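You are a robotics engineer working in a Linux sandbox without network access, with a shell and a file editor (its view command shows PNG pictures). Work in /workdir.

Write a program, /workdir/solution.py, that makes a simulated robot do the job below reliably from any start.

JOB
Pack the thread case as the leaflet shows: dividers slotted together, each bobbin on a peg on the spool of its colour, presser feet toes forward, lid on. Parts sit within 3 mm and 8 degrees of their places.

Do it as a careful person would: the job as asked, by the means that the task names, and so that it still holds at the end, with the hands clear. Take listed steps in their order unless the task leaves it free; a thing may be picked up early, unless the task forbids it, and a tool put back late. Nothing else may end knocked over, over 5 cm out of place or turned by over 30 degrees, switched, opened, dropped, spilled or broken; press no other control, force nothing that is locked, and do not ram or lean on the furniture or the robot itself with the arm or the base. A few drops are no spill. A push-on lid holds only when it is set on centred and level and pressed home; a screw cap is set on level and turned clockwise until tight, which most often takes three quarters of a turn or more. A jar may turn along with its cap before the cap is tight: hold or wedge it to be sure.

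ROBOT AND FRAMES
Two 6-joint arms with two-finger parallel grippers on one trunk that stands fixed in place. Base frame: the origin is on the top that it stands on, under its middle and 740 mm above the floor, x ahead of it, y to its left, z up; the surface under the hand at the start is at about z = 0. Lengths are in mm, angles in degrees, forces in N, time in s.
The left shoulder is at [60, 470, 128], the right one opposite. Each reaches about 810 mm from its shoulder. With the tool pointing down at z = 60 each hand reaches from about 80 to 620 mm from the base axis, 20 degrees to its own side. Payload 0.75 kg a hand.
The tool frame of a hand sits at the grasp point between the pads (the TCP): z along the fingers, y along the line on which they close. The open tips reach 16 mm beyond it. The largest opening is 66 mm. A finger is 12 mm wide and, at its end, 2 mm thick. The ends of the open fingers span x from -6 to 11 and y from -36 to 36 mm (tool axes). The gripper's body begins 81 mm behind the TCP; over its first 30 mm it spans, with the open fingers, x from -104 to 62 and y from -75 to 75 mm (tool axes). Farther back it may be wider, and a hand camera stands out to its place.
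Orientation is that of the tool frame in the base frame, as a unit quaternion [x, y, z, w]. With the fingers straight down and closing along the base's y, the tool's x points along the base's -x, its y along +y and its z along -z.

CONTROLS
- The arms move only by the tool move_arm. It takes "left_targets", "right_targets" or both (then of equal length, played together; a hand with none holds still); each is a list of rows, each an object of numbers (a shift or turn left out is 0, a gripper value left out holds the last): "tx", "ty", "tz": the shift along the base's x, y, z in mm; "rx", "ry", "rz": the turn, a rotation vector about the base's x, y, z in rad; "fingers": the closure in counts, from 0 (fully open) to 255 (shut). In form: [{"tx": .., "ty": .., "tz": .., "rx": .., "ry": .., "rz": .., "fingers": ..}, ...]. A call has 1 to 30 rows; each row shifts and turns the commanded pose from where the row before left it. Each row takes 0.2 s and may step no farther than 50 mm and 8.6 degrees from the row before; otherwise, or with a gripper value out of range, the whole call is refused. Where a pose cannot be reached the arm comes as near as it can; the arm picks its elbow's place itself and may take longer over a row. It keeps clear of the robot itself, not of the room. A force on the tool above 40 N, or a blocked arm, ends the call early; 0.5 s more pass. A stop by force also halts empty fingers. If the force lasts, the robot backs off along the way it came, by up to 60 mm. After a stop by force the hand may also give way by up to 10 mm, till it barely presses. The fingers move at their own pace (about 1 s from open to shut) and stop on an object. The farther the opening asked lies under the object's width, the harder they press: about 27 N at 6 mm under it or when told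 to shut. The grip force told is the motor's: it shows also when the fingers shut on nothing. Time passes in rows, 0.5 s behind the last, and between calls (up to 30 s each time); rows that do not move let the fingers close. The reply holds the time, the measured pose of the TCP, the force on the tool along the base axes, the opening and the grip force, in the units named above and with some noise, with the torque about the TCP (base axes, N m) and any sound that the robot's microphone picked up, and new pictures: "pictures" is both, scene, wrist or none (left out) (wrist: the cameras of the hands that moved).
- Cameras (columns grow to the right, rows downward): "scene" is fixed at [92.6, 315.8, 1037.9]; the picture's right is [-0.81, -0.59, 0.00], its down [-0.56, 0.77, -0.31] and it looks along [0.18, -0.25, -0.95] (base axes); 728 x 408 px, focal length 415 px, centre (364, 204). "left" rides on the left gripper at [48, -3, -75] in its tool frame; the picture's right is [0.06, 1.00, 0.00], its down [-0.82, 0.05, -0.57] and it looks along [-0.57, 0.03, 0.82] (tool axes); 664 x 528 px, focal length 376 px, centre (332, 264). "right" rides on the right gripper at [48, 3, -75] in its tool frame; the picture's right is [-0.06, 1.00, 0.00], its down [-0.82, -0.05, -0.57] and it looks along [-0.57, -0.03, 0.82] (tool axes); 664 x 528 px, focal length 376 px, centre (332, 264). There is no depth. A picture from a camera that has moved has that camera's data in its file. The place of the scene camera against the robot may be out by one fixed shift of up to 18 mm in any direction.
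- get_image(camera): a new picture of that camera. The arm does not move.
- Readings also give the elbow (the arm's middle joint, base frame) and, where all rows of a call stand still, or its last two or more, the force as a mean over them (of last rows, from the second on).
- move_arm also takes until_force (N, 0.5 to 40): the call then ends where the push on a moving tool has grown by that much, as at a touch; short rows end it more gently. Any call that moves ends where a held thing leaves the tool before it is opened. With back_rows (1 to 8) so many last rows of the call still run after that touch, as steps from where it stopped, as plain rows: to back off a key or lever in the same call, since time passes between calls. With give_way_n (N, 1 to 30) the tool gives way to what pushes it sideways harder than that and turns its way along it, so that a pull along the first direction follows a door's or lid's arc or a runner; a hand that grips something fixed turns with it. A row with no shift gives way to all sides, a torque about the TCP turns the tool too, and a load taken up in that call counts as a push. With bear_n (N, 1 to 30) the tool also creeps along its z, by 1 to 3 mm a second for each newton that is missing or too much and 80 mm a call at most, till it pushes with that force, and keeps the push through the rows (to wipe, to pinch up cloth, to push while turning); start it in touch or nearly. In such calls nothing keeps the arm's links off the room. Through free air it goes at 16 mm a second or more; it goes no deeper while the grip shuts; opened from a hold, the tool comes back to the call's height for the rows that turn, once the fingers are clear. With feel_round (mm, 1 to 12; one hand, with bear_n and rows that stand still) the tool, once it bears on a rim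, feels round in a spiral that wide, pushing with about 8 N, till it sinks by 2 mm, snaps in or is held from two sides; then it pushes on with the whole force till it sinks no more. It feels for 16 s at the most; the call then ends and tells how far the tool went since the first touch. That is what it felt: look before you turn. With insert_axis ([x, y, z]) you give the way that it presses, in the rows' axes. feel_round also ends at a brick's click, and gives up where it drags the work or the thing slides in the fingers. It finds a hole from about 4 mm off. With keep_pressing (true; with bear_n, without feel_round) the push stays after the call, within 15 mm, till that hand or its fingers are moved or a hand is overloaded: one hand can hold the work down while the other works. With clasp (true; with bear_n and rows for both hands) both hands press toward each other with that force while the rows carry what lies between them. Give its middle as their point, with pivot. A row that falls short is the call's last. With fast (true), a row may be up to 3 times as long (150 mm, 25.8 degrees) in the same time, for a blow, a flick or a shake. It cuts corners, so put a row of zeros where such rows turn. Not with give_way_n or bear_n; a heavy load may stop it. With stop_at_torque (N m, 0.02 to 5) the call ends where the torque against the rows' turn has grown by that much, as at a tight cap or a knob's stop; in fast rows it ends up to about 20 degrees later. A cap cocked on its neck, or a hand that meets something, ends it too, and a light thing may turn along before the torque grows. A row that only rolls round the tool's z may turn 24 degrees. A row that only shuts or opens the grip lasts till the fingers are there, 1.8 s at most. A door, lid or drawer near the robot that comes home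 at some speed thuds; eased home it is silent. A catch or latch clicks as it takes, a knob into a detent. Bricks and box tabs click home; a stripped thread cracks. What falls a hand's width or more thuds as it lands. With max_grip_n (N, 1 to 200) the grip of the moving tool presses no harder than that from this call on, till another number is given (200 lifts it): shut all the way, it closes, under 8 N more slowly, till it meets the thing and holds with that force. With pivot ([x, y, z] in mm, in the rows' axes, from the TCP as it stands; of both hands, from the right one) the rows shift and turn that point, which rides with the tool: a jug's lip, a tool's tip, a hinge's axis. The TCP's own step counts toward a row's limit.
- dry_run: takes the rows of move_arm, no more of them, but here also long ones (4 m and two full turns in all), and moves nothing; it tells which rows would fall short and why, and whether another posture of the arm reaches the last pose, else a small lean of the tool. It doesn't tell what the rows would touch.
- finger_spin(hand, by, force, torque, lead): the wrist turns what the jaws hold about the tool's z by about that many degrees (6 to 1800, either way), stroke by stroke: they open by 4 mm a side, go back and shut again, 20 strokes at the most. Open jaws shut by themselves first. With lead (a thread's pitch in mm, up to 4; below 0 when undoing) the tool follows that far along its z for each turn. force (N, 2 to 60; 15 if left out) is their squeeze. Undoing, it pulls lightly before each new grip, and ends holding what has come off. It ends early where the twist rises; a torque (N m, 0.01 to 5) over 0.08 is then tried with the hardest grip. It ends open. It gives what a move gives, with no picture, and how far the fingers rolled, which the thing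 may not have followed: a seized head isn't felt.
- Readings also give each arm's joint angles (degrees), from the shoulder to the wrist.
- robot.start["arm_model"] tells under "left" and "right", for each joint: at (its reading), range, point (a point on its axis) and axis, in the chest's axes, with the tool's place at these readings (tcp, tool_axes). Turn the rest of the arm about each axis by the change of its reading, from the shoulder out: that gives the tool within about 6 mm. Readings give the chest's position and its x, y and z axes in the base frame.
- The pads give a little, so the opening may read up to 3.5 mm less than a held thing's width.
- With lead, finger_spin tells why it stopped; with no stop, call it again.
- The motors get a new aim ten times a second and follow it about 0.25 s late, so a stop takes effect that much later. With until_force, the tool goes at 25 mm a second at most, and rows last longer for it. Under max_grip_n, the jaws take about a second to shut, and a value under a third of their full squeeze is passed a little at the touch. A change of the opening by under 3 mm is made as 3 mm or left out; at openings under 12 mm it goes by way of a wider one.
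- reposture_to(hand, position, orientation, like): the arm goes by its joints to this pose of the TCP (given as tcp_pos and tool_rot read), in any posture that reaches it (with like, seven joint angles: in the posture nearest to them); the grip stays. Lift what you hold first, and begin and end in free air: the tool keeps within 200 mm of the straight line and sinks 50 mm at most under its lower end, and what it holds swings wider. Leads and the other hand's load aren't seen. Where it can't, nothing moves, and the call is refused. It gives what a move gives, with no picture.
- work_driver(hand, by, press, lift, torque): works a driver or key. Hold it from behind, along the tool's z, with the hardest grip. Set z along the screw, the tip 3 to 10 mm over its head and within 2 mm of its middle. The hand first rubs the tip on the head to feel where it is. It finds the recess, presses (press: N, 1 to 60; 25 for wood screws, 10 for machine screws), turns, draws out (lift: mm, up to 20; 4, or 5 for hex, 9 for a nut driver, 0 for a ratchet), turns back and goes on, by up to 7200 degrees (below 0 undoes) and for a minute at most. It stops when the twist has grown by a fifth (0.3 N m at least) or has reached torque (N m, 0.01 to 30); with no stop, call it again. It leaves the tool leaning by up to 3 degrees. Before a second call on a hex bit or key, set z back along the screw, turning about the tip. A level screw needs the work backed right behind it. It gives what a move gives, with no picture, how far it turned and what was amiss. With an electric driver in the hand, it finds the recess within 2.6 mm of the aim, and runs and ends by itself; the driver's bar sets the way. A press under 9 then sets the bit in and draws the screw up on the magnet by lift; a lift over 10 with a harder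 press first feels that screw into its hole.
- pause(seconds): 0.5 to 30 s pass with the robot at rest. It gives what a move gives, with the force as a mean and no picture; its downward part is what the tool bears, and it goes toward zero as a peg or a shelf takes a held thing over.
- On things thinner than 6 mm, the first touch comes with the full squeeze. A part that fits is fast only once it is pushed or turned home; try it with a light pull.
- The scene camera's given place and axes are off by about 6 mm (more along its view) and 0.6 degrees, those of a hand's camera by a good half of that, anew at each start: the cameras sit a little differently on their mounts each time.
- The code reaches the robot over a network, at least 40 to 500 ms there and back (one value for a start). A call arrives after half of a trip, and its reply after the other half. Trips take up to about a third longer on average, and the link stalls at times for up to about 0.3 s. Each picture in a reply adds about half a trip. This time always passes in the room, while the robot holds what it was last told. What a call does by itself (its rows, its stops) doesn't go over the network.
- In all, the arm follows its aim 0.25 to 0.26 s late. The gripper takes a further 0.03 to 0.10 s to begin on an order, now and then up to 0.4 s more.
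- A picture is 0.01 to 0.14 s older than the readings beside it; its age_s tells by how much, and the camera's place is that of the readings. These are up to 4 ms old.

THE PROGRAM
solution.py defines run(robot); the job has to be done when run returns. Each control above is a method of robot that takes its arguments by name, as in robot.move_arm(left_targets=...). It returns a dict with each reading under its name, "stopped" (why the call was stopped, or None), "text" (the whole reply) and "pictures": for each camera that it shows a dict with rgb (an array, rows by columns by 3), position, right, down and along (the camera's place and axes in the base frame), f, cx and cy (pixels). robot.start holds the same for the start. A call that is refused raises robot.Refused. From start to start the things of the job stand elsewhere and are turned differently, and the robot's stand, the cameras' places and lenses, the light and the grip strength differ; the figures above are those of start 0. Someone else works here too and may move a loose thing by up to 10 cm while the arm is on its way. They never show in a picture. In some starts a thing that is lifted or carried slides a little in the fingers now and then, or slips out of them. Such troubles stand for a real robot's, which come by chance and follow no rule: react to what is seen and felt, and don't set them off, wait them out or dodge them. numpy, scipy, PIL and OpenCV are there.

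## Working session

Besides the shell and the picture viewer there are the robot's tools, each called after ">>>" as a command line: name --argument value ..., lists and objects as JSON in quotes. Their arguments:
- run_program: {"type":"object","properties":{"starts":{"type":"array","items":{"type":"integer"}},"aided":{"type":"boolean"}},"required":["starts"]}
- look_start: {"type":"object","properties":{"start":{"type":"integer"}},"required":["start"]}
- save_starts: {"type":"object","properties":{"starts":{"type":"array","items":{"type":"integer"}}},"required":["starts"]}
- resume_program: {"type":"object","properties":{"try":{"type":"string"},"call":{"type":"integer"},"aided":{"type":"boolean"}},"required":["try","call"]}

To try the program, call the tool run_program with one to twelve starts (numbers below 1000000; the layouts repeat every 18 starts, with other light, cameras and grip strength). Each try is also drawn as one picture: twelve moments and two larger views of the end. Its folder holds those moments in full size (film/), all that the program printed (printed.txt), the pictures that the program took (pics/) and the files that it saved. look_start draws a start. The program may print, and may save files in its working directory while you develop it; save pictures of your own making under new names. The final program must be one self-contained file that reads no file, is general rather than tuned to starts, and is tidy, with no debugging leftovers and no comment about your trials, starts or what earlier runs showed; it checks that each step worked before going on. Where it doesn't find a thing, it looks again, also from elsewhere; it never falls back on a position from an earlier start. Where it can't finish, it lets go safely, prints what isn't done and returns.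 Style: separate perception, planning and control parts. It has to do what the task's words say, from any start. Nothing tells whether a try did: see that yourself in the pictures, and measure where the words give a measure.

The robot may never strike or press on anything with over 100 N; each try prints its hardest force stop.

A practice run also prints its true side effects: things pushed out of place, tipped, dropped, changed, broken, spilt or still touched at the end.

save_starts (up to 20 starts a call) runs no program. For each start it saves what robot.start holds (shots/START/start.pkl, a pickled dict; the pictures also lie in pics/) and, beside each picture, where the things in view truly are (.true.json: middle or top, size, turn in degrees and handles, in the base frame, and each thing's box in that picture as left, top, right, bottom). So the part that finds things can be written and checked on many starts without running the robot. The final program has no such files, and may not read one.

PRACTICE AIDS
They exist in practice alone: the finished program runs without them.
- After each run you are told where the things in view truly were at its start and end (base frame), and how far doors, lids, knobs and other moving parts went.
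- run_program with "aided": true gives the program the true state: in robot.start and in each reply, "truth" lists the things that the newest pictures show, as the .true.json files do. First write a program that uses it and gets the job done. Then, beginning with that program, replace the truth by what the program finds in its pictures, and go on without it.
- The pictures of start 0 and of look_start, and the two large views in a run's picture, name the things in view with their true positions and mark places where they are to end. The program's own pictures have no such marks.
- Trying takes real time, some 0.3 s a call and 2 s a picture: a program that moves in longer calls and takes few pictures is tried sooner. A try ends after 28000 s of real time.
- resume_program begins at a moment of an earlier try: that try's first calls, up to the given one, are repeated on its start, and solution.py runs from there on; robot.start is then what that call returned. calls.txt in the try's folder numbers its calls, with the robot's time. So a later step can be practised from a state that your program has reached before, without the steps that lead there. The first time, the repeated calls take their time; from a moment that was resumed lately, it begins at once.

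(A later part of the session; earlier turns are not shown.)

```bash
cd /workdir/dev && cat p9_job.py
```

```text
# ============================================================================
# Control: looking round
# ============================================================================

class Scout:
    """Takes the cameras to where things can be seen. One arm works at a time, while the other is parked."""

    def __init__(self, robot, world, planner):
        self.robot, self.world, self.planner, self.parked = robot, world, planner, set()

    def park(self, hand):
        if hand not in self.parked:
            hand.follow(self.planner.route(hand, heading((250, 560 * hand.sign, 280), 25 * hand.sign, 0), hand.gap))
            self.parked.add(hand)

    def look(self, hand, goal, straight=False):
        """Takes a hand to a pose, open unless it holds something, and gives the view from there."""
        self.park(next(other for other in self.world.hands if other is not hand))
        self.parked.discard(hand)
        gap = None if hand.held else WIDEST
        path = hand.line(hand.tool.pose, goal, 12) if straight else self.planner.route(hand, goal, gap or hand.gap)
        hand.follow(path, gap, picture=True)
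        return self.world.hand_view(hand)

    def look_at(self, point, distance, wish=lambda tools: 0, hands=None):
        """A view of a point, by the hand that has the easiest way."""
        ways = [(*self.planner.vantage(hand, point, distance, wish), hand) for hand in hands or self.world.hands]
        cost, goal, hand = min(ways, key=lambda way: way[0] + 1.5 * (way[2] in self.parked))
        if not np.isfinite(cost):
            raise Setback('no hand has a view of that spot')
        return self.look(hand, goal)

    def look_from(self, thing, way, distance, hands=None):
        """A view of a thing, from a side given in its own axes if that can be."""
        way = thing.pose[:3, :3] @ way
        return self.look_at(thing.pose[:3, 3], distance, lambda tools: 3 * (tools[:, :3, 2] - tools[:, :3, 0]) @ way, hands)

    def look_aslant(self, case, way):
        """A low view of one of the case's long walls."""
        wall, way = apply(case.pose, np.multiply(way, 69) + (0, 0, 12)), case.pose[:3, :3] @ way
        return self.look_at(wall, 240, lambda tools: 12 * (tools[:, :3, 2] - 0.3 * tools[:, :3, 0]) @ way)

    def overhead(self):
        for hand in self.world.hands:
            self.park(hand)
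        return self.world.overhead_view(self.robot.get_image(camera='scene')['pictures']['scene'])

    def sweep(self, hand, across=235):
        """Views along the hand's half of the table."""
        poses = [heading((x, across * hand.sign, 327), 0, pitch) for x, pitch in ((440, 12), (380, 0), (220, 0), (60, 0))]
        return [self.world.kept(self.look(hand, hand.linkage.pulled_in(goal))) for goal in poses]

    def outlooks(self, spot):
        """More and more views to search in, beginning where a thing was last seen."""
        yield []
        if spot is not None:
            yield [self.world.kept(self.look_at(spot, 330))]
        yield [self.overhead()]
        for across in (235, 90):
            for hand in self.world.hands:
                yield self.sweep(hand, across)

    def confirm(self, thing):
        """Takes a close look at a doubtful sighting."""
        world, spot = self.world, apply(thing.pose, thing.kind.shape.middle)
        try:
            view = self.look_at(spot, 165 + 1.3 * thing.kind.shape.radius, lambda tools: 4 * np.abs(tools[:, 2, 0] + 0.45))
            thing.lost = True
            if world.find(thing, [view], world.CONFIRMED, spot[:2]):
                return True
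        except Setback:
            thing.lost = True
        world.false_leads.append((thing.kind, spot[:2]))
        return False

    def locate(self, thing, views=()):
        """Finds a lost thing, in the given views or else in new ones."""
        new = []
        try:
            for more in self.outlooks(None if thing.parent is None or views else thing.pose[:3, 3] * (1, 1, 0)):
                new += more
                for _ in range(3 if views or new else 0):
                    if not self.world.find(thing, [*views, *new]):
                        break
                    if self.confirm(thing):
                        return
            raise Setback(f'the {thing.name} is not to be found')
        finally:
            self.world.discard(new)
            self.world.false_leads.clear()


# ============================================================================
# Control: picking parts up and putting them down
# ============================================================================

class Descent:
    """The last stretch of a held part's way, down into its seat."""

    PECKS = ((0, 0), (0, 0), (1.1, 0), (-1.1, 0), (0, -1.1), (0, 1.1))
    WIGGLES = (1.8, 2.6)

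    def __init__(self, hand, place, turn):
        self.hand, self.thing, self.kind, self.place, self.turn = hand, hand.held, hand.held.kind, place, turn

    @property
    def seat(self):
        return self.place.pose @ self.turn

    def goal(self, height, aside=(0, 0)):
        """The tool pose that has the part at a height over its seat."""
        return pose((*aside, height)) @ self.seat @ inverse(self.thing.local)

    def off(self):
        """Where the part's sole is against the seat."""
        return apply(self.thing.pose - self.seat, self.kind.sole).mean(0)

    def aim(self):
        """Where to set the part down: if what carries it is a little off, on the side that makes up for that."""
        if self.place is not self.thing.place:
            return np.zeros(2)
        return np.clip((self.thing.ideal() - self.seat)[:2, 3], -1.5, 1.5)

    def miss(self):
        return self.off()[:2] - self.aim()

    def passes(self, lip, aside, width):
        """Takes the part past a lip, wiggling by a width if it catches. A divider gives way unfelt, so it always enters that way."""
        if self.kind not in (LONG_DIVIDER, SHORT_DIVIDER) or lip < self.place.depth:
            self.hand.glide(self.goal(lip - 7, aside), 4, free=False)
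        if width and self.off()[2] > lip - 4:
            self.hand.wiggle(self.seat, lip - 3, lip - 7, width)
        return self.off()[2] < lip - 4

    def enter(self):
        """Lines the part up and lets it down past all lips. A small one that catches is lifted and tried a little aside."""
        small = self.kind.shape.radius < 35
        for peck, width in [(peck, 0) for peck in self.PECKS] if small else [((0, 0), width) for width in self.WIGGLES]:
            aside = self.seat[:2, :2] @ peck
            self.hand.glide(self.goal(self.place.depth + 4, aside))
            self.hand.settle(self.goal(self.place.depth + 4, aside), apply(self.thing.local, self.kind.sole), 1.0)
            if all(self.passes(lip, aside, width) for lip in self.place.lips):
                return True
        return False

    def touch_down(self):
        """Sets the part down, again and again till the readings have it on the spot. The lid is pressed home."""
        guided = self.kind.shape.radius > 50 and self.place.lips
        lead = np.zeros(2)
        for within in 0.15 * np.arange(8) + (3 if guided or self.place is not self.thing.place else 1.2 if self.kind.captive else 0.7):
            self.hand.glide(self.goal(-2.5, self.aim() + lead), 5, free=False)
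            if self.kind is LID and guided:
                self.hand.glide(self.goal(-20), 3, free=False)
                self.hand.glide(self.goal(-3), 5, free=False)
            if self.off()[2] > min([6, *np.multiply(self.place.lips, 0.4)]):
                return False
            if np.linalg.norm(self.miss()) < within:
                return True
            lead = np.clip(lead - 0.4 * self.miss(), -1.2, 1.2)
            self.hand.glide(self.goal(3.5, self.aim() + lead), free=False)
        return False


class Handler:
    """Moves parts, with a look before and after each step."""

    def __init__(self, world, planner, scout):
        self.world, self.planner, self.scout = world, planner, scout

    def check(self, view, thing, needed=True):
        seen = self.world.measure(view, thing, loose=True)
        if seen is False or needed and not seen:
            thing.lost = True
            raise Setback(f'the {thing.name} is not where it was')

    def watch(self, view, thing, needed=True):
        """Measures what a thing rests on, then the thing itself."""
        if isinstance(thing, Thing):
            self.watch(view, thing.parent, False)
            self.check(view, thing, needed)

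    def clear_above(self, thing, grasp):
        """The tool pose of a grasp, raised till the fingertips are just over the part."""
        tool = thing.pose @ grasp
        tips = apply(tool, [(-5, 0, 16), (5, 0, 16)])[:, 2].min()
        return raised(tool, apply(thing.pose, thing.kind.shape.hull)[:, 2].max() - tips + 8)

    def pick(self, thing, hold):
        hand, grasp, width = hold.hand, hold.grasp, hold.grip.width
        opening = min(width + SPREAD, WIDEST)
        self.watch(self.scout.look(hand, self.planner.lookout(hand, thing.pose @ grasp)), thing)
        hand.glide(self.clear_above(thing, grasp), 25, gap=opening, picture=True)
        self.watch(self.world.hand_view(hand), thing)
        hand.glide(thing.pose @ grasp)
        hand.settle(thing.pose @ grasp, BITE[None], 1.2, 0.8 if thing.kind.shape.radius < 25 else 0.4)
        hand.shut(thing.kind.force)
        if not width - 4.5 < hand.gap < width + 2.5 or hand.gap < 0.8:
            hand.open(opening)
            raise Setback(f'the fingers did not close well on the {thing.name}')
        self.world.jostled(thing.parent)
        self.world.take_up(hand, thing, grasp)
        hand.glide(raised(hand.tool.pose, 30), 8, free=False)

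    def watch_place(self, view, place):
        """Measures what a place is on. Seated dividers, with their sharp edges, tell best where the case is."""
        self.watch(view, place.parent, False)
        for landmark in self.world.known():
            if landmark.seated() and landmark.kind in (LONG_DIVIDER, SHORT_DIVIDER):
                self.world.belief.loosen(landmark, (0.15, 0.15, 0, 0, 0, 0.08))
                self.world.measure(view, landmark)

    def watch_both(self, view, hand, place, wary):
        """Measures the held part and its place in one picture. False if the part seems to have slid in the fingers."""
        firm = self.world.measure(view, hand.held, loose=wary, wary=True) is not False
        self.watch_place(view, place)
        return firm

    def approach(self, hand, place):
        """Brings the held part close over its place, in the turn that suits the hand."""
        thing = hand.held
        for wary in (True, False):
            cost, turn = self.planner.turn_at(hand, place)
            if not np.isfinite(cost):
                break
            descent = Descent(hand, place, turn)
            if all(self.watch_both(self.scout.look(hand, descent.goal(height), straight), hand, place, wary)
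                   for height, straight in ((place.hover, False), (place.depth + 9, True))):
                return descent
            aside = hand.linkage.pulled_in(descent.goal(place.hover + 35) @ pose((0, 30, 0)))
            if not wary or not self.world.measure(self.scout.look(hand, aside), thing, loose=True):
                break
        raise Setback(f'the {thing.name} does not sit in the fingers as it should')

    def lower(self, descent, wary):
        """Lets the held part down into its seat, and makes sure by feel and by sight that it is there."""
        hand, thing, place = descent.hand, descent.thing, descent.place
        entered = descent.enter()
        for within in (1.0, 1.3, 1.8) if place is thing.place and not thing.kind.captive and thing.kind is not LID else (4,):
            home = entered and descent.touch_down()
            self.world.jostled(thing)
            if place.lips:
                self.world.jostled(place.parent)
            if not home:
                break
            hand.snap()
            if not self.watch_both(self.world.hand_view(hand), hand, place, wary) and wary:
                break
            if np.linalg.norm(descent.miss()) < within:
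                return
        hand.glide(raised(hand.tool.pose, place.depth + 8 - descent.off()[2]), free=False)
        raise Setback(f'the {thing.name} does not go home')

    def put(self, hand, place, wary=True):
        thing = hand.held
        descent = self.approach(hand, place)
        self.lower(descent, wary)
        grasp, opening = inverse(thing.local), self.planner.opening(hand)
        self.world.set_down(thing, place.parent, place.local @ descent.turn)
        hand.open(opening)
        hand.glide(raised(hand.tool.pose, (self.clear_above(thing, grasp) - hand.tool.pose)[2, 3]), 8)
        view = self.scout.look(hand, self.planner.lookout(hand, thing.pose @ grasp))
        self.watch_place(view, place)
        self.check(view, thing)

    def recover(self):
        """After a setback: notes a part that has left the fingers, and gets each hand into free air."""
        for hand in self.world.hands:
            if hand in self.scout.parked:
                continue
            thing = hand.held
            with contextlib.suppress(Setback):
                if thing:
                    hand.shut(thing.kind.force)
                elif hand.gap < WIDEST - 1:
                    hand.open(max(hand.gap + 4, 13))
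            if thing and hand.gap < max(0.8, min(grip.width for grip in thing.kind.grips) - 4.5):
                hand.hold(None)
                self.world.belief.attach(thing, self.world.table)
                thing.lost = True
            if hand.tool.pose[2, 3] < 130:
                with contextlib.suppress(Setback):
                    hand.glide(hand.linkage.pulled_in(raised(hand.tool.pose, 35)), free=False)


# ============================================================================
# The job
# ============================================================================

class Job:
    """Finds the kit, then packs it step by step as the leaflet shows."""

    ATTEMPTS = 10
    SHIFT, TURN = 3, 8

    def __init__(self, robot):
        belief, readings = Belief(), robot.pause(seconds=0.5)
        self.hands = [Hand(robot, side, belief, readings) for side in ('left', 'right')]
        self.world = World(belief, self.hands)
        self.planner = Planner(self.world)
        self.scout = Scout(robot, self.world, self.planner)
        self.handler = Handler(self.world, self.planner, self.scout)
        self.case, self.lid, self.leaflet = Thing('case', CASE), Thing('lid', LID), Thing('leaflet', LEAFLET)
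        self.block = Thing('foot block', BLOCK)
        self.cans = [Thing('oil bottle', OIL), Thing('pin tin', TIN)]
        self.dividers = [Thing('long divider', LONG_DIVIDER)] + [Thing('short divider', SHORT_DIVIDER) for _ in range(2)]
        self.pegs = [Thing('peg', PEG) for _ in range(3)]
        self.spools, self.bobbins, self.feet = ([Thing(f'{colour} {name}', kind) for colour, kind in kinds.items()]
                                                for name, kinds in (('spool', SPOOLS), ('bobbin', BOBBINS), ('foot', FEET)))
        self.holders = [Thing('rack', RACK), Thing('bobbin strip', BOBBIN_STRIP), Thing('peg strip', PEG_STRIP)]
        self.contents = [*self.dividers, *self.spools, *self.pegs, *self.bobbins, self.block, *self.cans, *self.feet]

    def survey(self, strict):
        """Finds the case, learns each arm's errors from views of it, and takes stock of the table.

        If strict, a case that is not in the same place in all views is a setback.
        """
        world, scout, case = self.world, self.scout, self.case
        views = [scout.overhead()]
        world.find_leaflet(self.leaflet, views)
        if world.find(case, views) < world.SURE:
            case.lost = True
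            scout.locate(case, views)
        for hand in self.hands:
            for distance, way in ((340, (0, -hand.sign, 0)), (300, (-1, 0, 0)), (280, (0, hand.sign, 0))):
                view = scout.look_from(case, way, distance, [hand])
                if world.measure(view, case) is False and strict:
                    raise Setback('the case is not where it was')
                views.append(world.kept(view))
            views += scout.sweep(hand)
        for side in (-1, 1):
            if world.face_case(case, views) < world.PLAIN_LABEL:
                views.append(world.kept(scout.look_aslant(case, (0, side, 0))))
        world.face_case(case, views)
        world.find_leaflet(self.leaflet, views)
        things = [*self.spools, self.block, *self.cans, *self.holders, self.lid, *self.dividers, *self.bobbins, *self.pegs, *self.feet]
        for thing in [thing for thing in things if world.find(thing, views) < world.SURE]:
            if thing.lost or not scout.confirm(thing):
                with contextlib.suppress(Setback):
                    scout.locate(thing, views)
        world.discard(views)

    def steps(self):
        """The leaflet's steps: parts that are alike, and their places as parent and pose."""
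        case, columns = self.case, (-1, 0, 1)
        yield self.dividers[:1], [(case, standing(0, 0, FLOOR))]
        yield self.dividers[1:], [(case, standing(x, 0, FLOOR, 90)) for x in (-WALL, WALL)]
        for spool, column in zip(self.spools, columns):
            yield [spool], [(case, standing(column * BAY, ROW, FLOOR))]
        yield self.pegs, [(spool, standing(0, 0, 41.9)) for spool in self.spools]
        for bobbin, spool in zip(self.bobbins, self.spools):
            yield [bobbin], [(next(peg for peg in self.pegs if peg.place.parent is spool), standing(0, 0, 24.3))]
        yield [self.block], [(case, standing(0, -28.5, FLOOR))]
        for can, column in zip(self.cans, (-1, 1)):
            yield [can], [(case, standing(column * BAY, -ROW, FLOOR))]
        for foot, column in zip(self.feet, columns):
            yield [foot], [(self.block, standing(column * 19, 0, 28.3))]

    def in_place(self, thing, within=SHIFT):
        if thing not in self.world.known() or not thing.seated():
            return False
        off, shape = inverse(thing.place.local) @ thing.local, thing.kind.shape
        turn = tilt_of(off) if shape.round else min(np.linalg.norm(step_of(off @ turn)[3:]) for turn in thing.kind.turns)
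        share = 1 if thing.kind.captive else within / self.SHIFT + 0.25 * (thing in (*self.cans, self.lid))
        return np.linalg.norm(apply(off - np.eye(4), (0, 0, shape.middle[2]))) < share * self.SHIFT and turn < share * self.TURN * 0.7

    def advance(self, thing, attempt):
        """One go at taking a part to its place, or to a stopover on the way. After some failures it is gripped anew."""
        place, hand = thing.place, next((hand for hand in self.hands if hand.held is thing), None)
        if hand is None:
            hold = self.planner.transfer(thing, place)
            hand, place = hold.hand, hold.place
            self.handler.pick(thing, hold)
        elif attempt % 3 == 2 and thing not in self.dividers:
            place = self.planner.refuge(hand)
        self.handler.put(hand, place, wary=attempt % 3 != 1)

    def bring(self, thing, place):
        """Goes on till a part sits in its place, aiming at a good margin at first."""
        thing.place = place
        for attempt in range(self.ATTEMPTS + 1):
            try:
                for needed in (*place.parent.chain(), *(thing.chain() if thing.parent else (*self.holders, thing))):
                    if needed.lost:
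                        self.scout.locate(needed)
                if self.in_place(thing, 1.2 + 0.25 * attempt):
                    return self.world.square_up(thing)
                if attempt < self.ATTEMPTS:
                    self.advance(thing, attempt)
            except Setback as setback:
                print(setback)
                self.handler.recover()
        raise Setback(f'the {thing.name} could not be put in its place')

    def fill(self, things, spots):
        """Puts parts that are alike into their places, the hardest to handle first."""
        skyline = max(apply(other.pose, other.kind.shape.hull)[:, 2].max() for other in self.world.things if other.rides_on(self.case))
        things, places = list(things), [Place(*spot, things[0].kind.lips, skyline) for spot in spots]
        while things:
            costs = np.array([[self.planner.direct(thing, place, self.hands).cost if len(things) > 1 and not thing.lost else 0
                               for place in places] for thing in things])
            hardest = costs.min(1).argmax()
            self.bring(things.pop(hardest), places.pop(costs[hardest].argmin()))

    def inspect(self):
        """Looks the packed case over from two sides. Gives the parts that are gone, or that stand too far off with their load."""
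        verdicts = []
        for way in ((0.5, -0.85, 0), (-0.85, 0.5, 0)):
            view = self.scout.look_from(self.case, way, 260)
            self.handler.watch(view, self.case)
            verdicts.append([self.world.measure(view, thing, loose=True) for thing in self.contents])
        for thing, seen in zip(self.contents, zip(*verdicts)):
            thing.lost = thing in (*self.bobbins, *self.cans, *self.feet) and False in seen and True not in seen
        strays = [thing.chain()[1] for thing in self.contents if np.linalg.norm((thing.pose - thing.ideal())[:2, 3]) > 0.72 * self.SHIFT]
        return [thing for thing in self.contents if thing.lost or thing in strays]

    def pack(self):
        for things, spots in self.steps():
            self.fill(things, spots)
        for _ in range(2):
            try:
                faulty = self.inspect()
                for thing in faulty:
                    self.bring(thing, thing.place)
                if not faulty:
                    break
            except Setback as setback:
                if not all(thing.seated() for thing in self.contents):
                    raise
                print(setback)
                if self.case.lost:
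                    self.scout.locate(self.case)
        self.fill([self.lid], [(self.case, standing(0, 0, LEDGE))])

    def wind_up(self):
        """Sets down whatever is still held, clears the hands, and tells what is not done."""
        for hand, _ in itertools.product(sorted(self.hands, key=lambda hand: not hand.held), range(3)):
            try:
                if hand.held:
                    self.handler.put(hand, self.planner.refuge(hand), wary=False)
                self.scout.park(hand)
            except Setback:
                self.handler.recover()
        missing = [thing.name for thing in (*self.contents, self.lid) if not self.in_place(thing)]
        print('Not in place: ' + ', '.join(missing) if missing else 'The thread case is packed.')


def surveyed_job(robot):
    for attempts_left in (2, 1, 0):
        job = Job(robot)
        try:
            job.survey(strict=attempts_left > 0)
            break
        except Setback as setback:
            print(setback)
            job.case.lost = True
    return job


def run(robot):
    job = surveyed_job(robot)
    try:
        if not job.case.lost:
            job.pack()
    except Setback as setback:
        print(setback)
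    job.wind_up()
```

```bash
cd /workdir/dev && cat p6_world.py
```

```text
# ============================================================================
# Perception: the things on the table
# ============================================================================

class Thing(Frame):
    """A part, holder or fixture. Its parent is the table, the thing that carries it, or a tool."""

    def __init__(self, name, kind):
        self.name, self.kind, self.parent, self.local = name, kind, None, None
        self.lost, self.handled, self.place = True, False, None

    def chain(self):
        """The things that carry this one, the lowest first, and then itself."""
        return [*self.parent.chain(), self] if isinstance(self.parent, Thing) else [self]

    def rides_on(self, other):
        return other in self.chain()

    def rides_on_table(self):
        return not isinstance(self.chain()[0].parent, Tool)

    def seated(self):
        """Whether the thing stands in its place, more or less."""
        return bool(self.place) and self.parent is self.place.parent and tilt_of(self.local) < 10 \
            and np.linalg.norm((self.local - self.place.local)[:3, 3]) < (4 if self.kind.captive else 12)

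    def ideal(self):
        """The pose that the thing would have if it and all that carries it were exactly in place."""
        return self.place.parent.ideal() @ self.place.local if self.place else self.pose

    def level(self):
        """A frame with upright axes at the thing's middle, in the thing's own frame."""
        return pose(self.kind.shape.middle, self.pose[:3, :3].T)

    def slack(self):
        """How the thing may have shifted unseen: a doubt, and the pose in the thing that it is about."""
        turn = min(300 / self.kind.shape.radius, 9)
        if isinstance(self.parent, Tool):
            return (2.5, 0.3, 3.5, 1, turn + 3, 1), inverse(self.local) @ pose(BITE)
        if self.seated() and self.kind is LID:
            return (3, 3, 2, 1.5, 1.5, 1.5), self.level()
        tightness = 12 if self.seated() and self.kind.captive else 2 if isinstance(self.parent, Thing) else 1
        return np.array([6, 6, 0.2, 0.2, 0.2, turn]) / tightness, self.level()


class Sighting:
    """Where a thing may be: how well it matches there, what it rests on, and its pose on the table."""

    def __init__(self, score, parent, t):
        self.score, self.parent, self.pose = score, parent, t


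class Probe:
    """Compares one view with one thing, at poses in the camera's frame."""

    def __init__(self, world, view, thing):
        self.world, self.view, self.thing, self.shape = world, view, thing, thing.kind.shape
        self.up, self.others = world.table_in(view)[:3, 2], world.bodies(view.camera, thing)
        self.guess, self.cov = world.belief.guess(view.camera, thing)
        self.doubt = np.sqrt(np.trace(self.cov[:3, :3]) / 2)
        self.slack, self.about = thing.slack()

    def in_view(self):
        return self.view.shows(apply(self.guess, self.thing.kind.skin)).mean() >= np.clip((self.doubt - 2) / 8, 0.02, 0.6)

    def fitted(self, start, loose=False):
        spread = carry_step(self.about) * self.slack * loose
        return fit_edges(self.view, lambda t: visible_edges(self.view, self.shape, t, self.others, self.up),
                         start, 2 * self.cov + spread @ spread.T)

    def colours(self, t):
        return Stencil(self.view, [(self.shape, np.eye(4))], t, self.up, self.others, 900).scores(t[None])[:, 0]

    def slid(self, reach, yaws):
        """The pose, within a reach on the table, at which the colours of the thing and its load match best."""
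        world, table = self.world, self.world.table_in(self.view)
        now = inverse(world.table.pose) @ self.thing.pose
        footing = standing(*now[:2, 3])
        group = [(body, inverse(footing) @ now @ t) for body, t in [(self.shape, np.eye(4))] + world.load_of(self.thing)]
        held = [(other.kind.shape, inverse(world.table.pose) @ other.pose) for other in world.known()
                if not other.rides_on_table() and other.kind is not LID]
        return table @ slide(self.view, table, group, footing, reach, yaws, held).pose @ group[0][1]

    def nearest(self):
        """The fit where the thing is believed to be."""
        if self.doubt > 6 and self.thing.rides_on_table():
            self.guess = self.slid(2.5 * self.doubt, [0])
        return self.fitted(self.guess)

    def shifted(self, near):
        """A clearly better fit within the thing's slack, if there is one. A held part may have swung far about the pads."""
        swings = np.multiply((0, -1.2, 1.2, -2.4, 2.4), self.slack[4]) if isinstance(self.thing.parent, Tool) else [0]
        starts = [self.guess @ self.about @ pose(rotation=spin(1, swing)) @ inverse(self.about) for swing in swings]
        best, bar = None, 2 * self.colours(near.pose)[0] + (0.6 if len(swings) > 1 else 0.4)
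        for fit in filter(None, (self.fitted(start, True) for start in starts)):
            vote = favour(self.view, self.shape, near.pose, fit.pose, self.up, self.others)
            if vote is not None:
                merit = vote + 3 * np.log(fit.support / near.support) + 2 * self.colours(fit.pose)[0]
                best, bar = (fit, merit) if merit > bar else (best, bar)
        return best

    def outdone(self, fit, match):
        """Whether a large thing, which partly fits where it was even after a long shift, fits better farther off."""
        if self.shape.radius < 50 or self.thing.parent is not self.world.table:
            return False
        far = self.fitted(self.slid(110, (-20, 0, 20)), True)
        return bool(far) and far.count > fit.count / 2 and np.abs(apply(far.pose - fit.pose, self.shape.hull)).max() > 8 \
            and far.match > fit.match and far.match + self.colours(far.pose)[0] > fit.match + match + 0.1


class World:
    """Keeps the belief about all things up to date with the pictures."""

    RESTING = (0.15, 0.3, 0.3)
    SURE, CONFIRMED, LIKELY = 0.72, 0.45, 0.3
    PLAIN_LABEL = 12

    def __init__(self, belief, hands):
        self.belief, self.hands, self.things = belief, hands, []
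        self.table = belief.add(Frame(None, np.eye(4)), (0.001, 0.001, 1.5, 0.1, 0.1, 0.001))
        self.overhead, self.finger_fits, self.false_leads = None, {hand: 0 for hand in hands}, []
        self.wall = Thing('wall', BACK_WALL)
        self.set(Thing('pole', POLE), self.table, standing(-8, 0), 0.1, 0.1)
        for hand in hands:
            self.set(Thing('arm base', ARM_BASE), self.table, standing(*hand.linkage.shoulder[:2]), 0.1, 0.1)

    # -- the things -----------------------------------------------------------

    def set(self, thing, parent, local, mm, degrees, resting=RESTING):
        """Takes a thing to rest at a pose, with a doubt about its place and heading."""
        thing.parent, thing.local, thing.lost = parent, local, False
        self.belief.put(thing, parent, local, (mm, mm, *resting, degrees), thing.level())
        if thing not in self.things:
            shape = thing.kind.shape
            twins = [other for other in self.things if other.kind.shape.radius == shape.radius]
            thing.scale = twins[0].scale if twins else self.belief.add(Scale((0, 0, 0.8 * shape.height)), [0.3 + 15 / shape.radius])
            self.things.append(thing)

    def known(self):
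        lost = [thing for thing in self.things if thing.lost]
        return [thing for thing in self.things if not any(thing.rides_on(other) for other in lost)]

    def load_of(self, thing):
        """What a thing carries, as bodies in its frame."""
        riders = [other for other in self.things if other is not thing and other.rides_on(thing) and not other.lost]
        return [(other.kind.shape, inverse(thing.pose) @ other.pose) for other in riders if other.kind not in (LID, BACK_WALL)]

    def bodies(self, frame, but=None):
        """Shape and pose in a frame of each thing that can hide another; the glass lid, once lifted, is looked through."""
        base = inverse(frame.pose)
        return [(thing.kind.shape, base @ thing.pose) for thing in self.known()
                if thing is not but and (thing.kind is not LID or thing.parent is self.table)]

    def jostled(self, thing):
        """A thing that was touched may have given way a little, and so may what it rests on."""
        if isinstance(thing, Thing):
            slack, about = thing.slack()
            self.belief.loosen(thing, np.divide(slack, 8 if thing.parent is self.table else 4), about)
            self.jostled(thing.parent)

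    def take_up(self, hand, thing, grasp):
        """The pads centre and square a part; along them it stays where it was."""
        bite = pose(BITE)
        off = step_of(inverse(hand.tool.pose @ bite) @ thing.pose @ grasp @ bite) * (1, 0, 1, 0, 1, 0)
        local = bite @ nudge(off) @ inverse(grasp @ bite)
        self.belief.put(thing, hand.tool, local, (0.6, 0.3, 0.6, 0.8, 1.2, 0.8), inverse(local) @ bite)
        hand.hold(thing)
        thing.handled = True

    def set_down(self, thing, parent, seat):
        """A held part comes to rest near a seat, as far off it as it is now and the seat allows."""
        play = 0.5 if thing.kind.captive and parent is not self.table else 4
        off = apply(inverse(parent.pose) @ thing.pose - seat, thing.kind.sole).mean(0)
        self.set(thing, parent, standing(*np.clip(off[:2], -play, play)) @ seat, min(play, 1), min(2 * play, 2), (0.35, 0.2, 0.2))

    def square_up(self, thing):
        """Of the frames that a symmetric part can be given, takes the one that lines up with its place."""
        if not self.load_of(thing):
            self.belief.turn(thing, max(thing.kind.turns, key=lambda turn: np.trace(inverse(thing.place.local) @ thing.local @ turn)))

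    # -- views ----------------------------------------------------------------

    def table_in(self, view):
        return inverse(view.camera.pose) @ self.table.pose

    def balanced(self, view):
        table = self.table_in(view)
        pixels = np.argwhere(view.free[::BALANCE_GRID, ::BALANCE_GRID])[:, ::-1] * float(BALANCE_GRID)
        eye, rays = inverse(table)[:3, 3], view.rays(pixels) @ table[:3, :3]
        x, y, _ = (eye + rays * eye[2] / np.maximum(-rays[:, 2:], 1e-3)).T
        pixels = pixels[(x > AREA[0][0]) & (x < AREA[0][1]) & (np.abs(y) < 560)]
        if len(pixels) > 20:
            balance(view, self.bodies(view.camera), table[:3, 2], pixels)
        return view

    def hand_view(self, hand):
        """The hand's newest picture. The first ones also tell how the camera sits, by the fingers in them."""
        view = View(hand.picture, hand.camera)
        if self.finger_fits[hand] < 4 and hand.gap > 60:
            self.finger_fits[hand] += 1
            fit = fit_edges(view, lambda t: finger_edges(hand.gap), *self.belief.guess(hand.camera, hand.tool))
            self.belief.observe(hand.camera, hand.tool, fit)
        hide_fingers(view, hand.camera.local, hand.gap)
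        return self.balanced(view)

    def overhead_view(self, picture):
        if self.overhead is None:
            axes = Rotation.from_matrix(np.array([picture['right'], picture['down'], picture['along']]).T).as_matrix()
            self.overhead = self.belief.add(Frame(None, pose(picture['position'], axes)), (9, 9, 12, 0.5, 0.5, 0.5))
        view = View(picture, self.overhead)
        for hand in self.hands:
            tool, joints, _ = hand.linkage.frames(hand.tool.q)
            chain = apply(inverse(self.overhead.pose), [*joints[1:4], apply(tool, (-10, 0, -100)), tool[:3, 3]])
            for a, b, width in zip(chain, chain[1:], (130, 110, 130, 120)):
                ends = np.round(view.project(np.array([a, b]))).astype(int)
                cv2.line(view.free, *map(tuple, ends.tolist()), 0, int(width * view.f / a[2]))
        return self.balanced(view)

    def kept(self, view):
        """Gives a view a frame of its own, so that it stays true when the hand moves on."""
        view.camera = self.belief.add(Frame(view.camera, np.eye(4)), np.zeros(6))
        self.belief.attach(view.camera, None)
        return view

    def discard(self, views):
        for view in views:
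            if view.camera is not self.overhead:
                self.belief.remove(view.camera)

    # -- measuring ------------------------------------------------------------

    def measure(self, view, thing, loose=False, wary=False):
        """Refines a thing's pose with a view. True if it is there, False if it is not, None if the view cannot tell.

        A loose thing may have shifted since it was last seen; if wary, such a shift is not followed and gives False.
        """
        probe = Probe(self, view, thing)
        if not probe.in_view():
            return None
        near = probe.nearest()
        fit = loose and near and probe.shifted(near) or near
        shifted = fit is not near
        match, weight = probe.colours(fit.pose if fit else probe.guess)
        if not thing.rides_on_table() or any(other.kind is LID and other.parent is not self.table for other in self.things):
            match = max(match, 0.05)
        if not fit or fit.match < 0.13 or match + fit.match < np.clip(probe.doubt / 12, 0.2, 0.55) + 0.15 * shifted:
            return False if weight > 2 else None
        if shifted and wary or loose and probe.outdone(fit, match):
            return False
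        if shifted:
            self.belief.loosen(thing, *thing.slack())
        self.belief.observe(view.camera, thing, fit)
        return True

    def face_case(self, case, views):
        """Turns the case's frame so that its label is in front. Gives how clearly the views tell."""
        along = np.r_[np.linspace(-30, 30, 20), np.linspace(-90, -45, 10), np.linspace(45, 90, 10)]
        strip, evidence = np.c_[along, np.full(40, -69), np.full(40, 12)], 0
        for view, side in itertools.product(views, (1, -1)):
            t = inverse(view.camera.pose) @ case.pose @ standing(0, 0, 0, 90 - 90 * side)
            seen = apply(t, strip)
            shown = view.shows(seen) & (cast_all(self.bodies(view.camera, case), seen / seen[:, 2:])[0] > seen[:, 2])
            height = 16 * view.f / seen[10, 2] * (t[:3, 1] @ unit(seen[10]))
            if shown[:20].sum() > 8 and shown[20:].sum() > 4 and height > 3:
                light = view.tones(seen)[:, 2]
                contrast = np.median(light[:20][shown[:20]]) - np.median(light[20:][shown[20:]])
                evidence += side * np.clip(contrast / 0.3 - 1, -1, 1) * (height - 3)
        if evidence < 0:
            self.belief.turn(case, standing(0, 0, 0, 180))
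        return abs(evidence)

    # -- searching ------------------------------------------------------------

    def support(self, xy):
        """What lies under a point of the table, and the height of its top there."""
        best = self.table, 0.0
        for thing in self.known():
            if thing.kind in (CASE, RACK, BOBBIN_STRIP, PEG_STRIP):
                t = inverse(thing.pose) @ self.table.pose
                height = 200 - thing.kind.shape.cast(apply(t, (*xy, 200)), -t[None, :3, 2])[0][0]
                best = (thing, height) if height > best[1] else best
        return best

    def vacant(self, points, kind):
        """Which points over the table are not taken by a known thing; a small part may be in the case or under the glass."""
        free = np.ones(points.shape[:-1], bool)
        for thing in self.known():
            shape = thing.kind.shape
            if thing.rides_on_table() and (thing.kind not in (CASE, LID) or kind.shape.radius > 50):
                local = apply(inverse(thing.pose) @ self.table.pose, np.insert(points[..., :2], 2, 10, -1))
                low, high = shape.hull.min(0) - (2, 2, 90), shape.hull.max(0) + (2, 2, 90)
                inside = ((local > low) & (local < high)).all(-1)
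                if tilt_of(thing.pose) > 30:
                    inside &= np.linalg.norm(local - shape.middle, axis=-1) < shape.radius
                elif shape.round:
                    inside &= np.linalg.norm(local[..., :2], axis=-1) < high[0]
                free &= ~inside
        for other, spot in self.false_leads:
            free &= (other is not kind) | (np.linalg.norm(points[..., :2] - spot, axis=-1) > 15)
        return free

    def seats_for(self, thing):
        """The empty seats of the holders that take a thing, with the one it was last in and the one it belongs in."""
        seats = [(holder, seat) for holder in self.things for holder_kind, poses, kinds in SEATS
                 if holder.kind is holder_kind and thing.kind in kinds for seat in poses]
        seats += [(at.parent, at.local) for at in (thing, thing.place) if at and thing.handled]
        return [(holder, seat) for holder, seat in seats if holder in self.known()
                and not any(other.parent is holder and np.abs(other.local - seat).max() < 9 for other in self.known())]

    def sightings(self, thing, views, rests, load, near):
        """Where a thing may be, in a seat or on the table in one of some rests."""
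        views, others, found = [(view, self.table_in(view)) for view in views], self.bodies(self.table), []
        kind = thing.kind
        group = [(kind.shape, np.eye(4)), *load]

        def close(points):
            return near is None or np.linalg.norm(points[..., :2] - near, axis=-1) < kind.shape.radius + 15

        for holder, seat in self.seats_for(thing):
            t = inverse(self.table.pose) @ holder.pose @ seat
            if close(t[:3, 3]):
                found.append((holder, sight(views, group, t, 0, [0], others), np.eye(4)))
                found[-1][1].score += 0.12 * (thing.seated() and holder is thing.parent)
        solid, clear = ([body for body in others if (body[0] is CASE.shape) == hollow] for hollow in (False, True))
        leads = spots(views, kind.mark, 20 if near is None else 4, lambda points: self.vacant(points, kind) & close(points), solid, clear)
        for rank, xy in enumerate(leads):
            if any(match.score > 1 - 0.06 * rank for _, match, _ in found if match.score > 0.4):
                break
            parent, height = self.support(xy)
            for rest in rests:
                period = 360 if load or tilt_of(rest) > 1 else 1 if kind.shape.round else 360 / len(kind.turns)
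                match = sight(views, [(shape, rest @ t) for shape, t in group], standing(*xy, height),
                              0.4 * kind.mark.radius + 2, np.arange(0, period, 20), others)
                if self.vacant(apply(match.pose @ rest, kind.shape.middle), kind):
                    found.append((parent, match, rest))
        found = sorted(found, key=lambda each: -each[1].score)[:8]
        return [Sighting(match.score + outline_match(match, kind.shape, rest, others) - 0.08 * (tilt_of(rest) > 1), parent, match.pose @ rest)
                for parent, match, rest in found if match.score > 0.05]

    def adopt(self, thing, sighting, views):
        """Takes a sighting for true and refines it with the views, the nearest first."""
        views = sorted(views, key=lambda view: np.linalg.norm(view.camera.pose[:3, 3] - sighting.pose[:3, 3]))
        unsure = np.sqrt(np.trace(self.belief.guess(None, views[0].camera)[1][:3, :3])) > 12
        local = inverse(sighting.parent.pose) @ self.table.pose @ sighting.pose
        self.set(thing, sighting.parent, local, 20 if unsure else 2.5 + thing.kind.shape.radius / 40, 4)
        for view in views[:8]:
            self.measure(view, thing)

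    def find(self, thing, views, least=LIKELY, near=None):
        """Looks for a lost thing, anywhere or near a spot. Gives how well it matched, or 0 if it stays lost."""
        kind, loads = thing.kind, [self.load_of(thing)] if thing in self.things else thing.kind.loads
        found = [sighting for load in loads for sighting in self.sightings(thing, views, kind.rests[:1], load, near)]
        if len(kind.rests) > 1 and all(sighting.score < self.SURE + 0.15 for sighting in found):
            found += self.sightings(thing, views, kind.rests[1:], [], near)
        best = max(found, key=lambda sighting: sighting.score, default=None)
        if best is None or best.score < least:
            return 0
        self.adopt(thing, best, views)
        return best.score

    def find_leaflet(self, leaflet, views):
        """The board stands beyond the things, before the wall, and faces the robot."""
        tables = [(view, self.table_in(view)) for view in views]
        match = sight(tables, [(LEAFLET.shape, np.eye(4))], standing(560, 0, 0, -90), 200, [0], ())
        self.adopt(leaflet, Sighting(match.score, self.table, match.pose), views)
        self.set(self.wall, leaflet, np.eye(4), 0.1, 0.1)
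```

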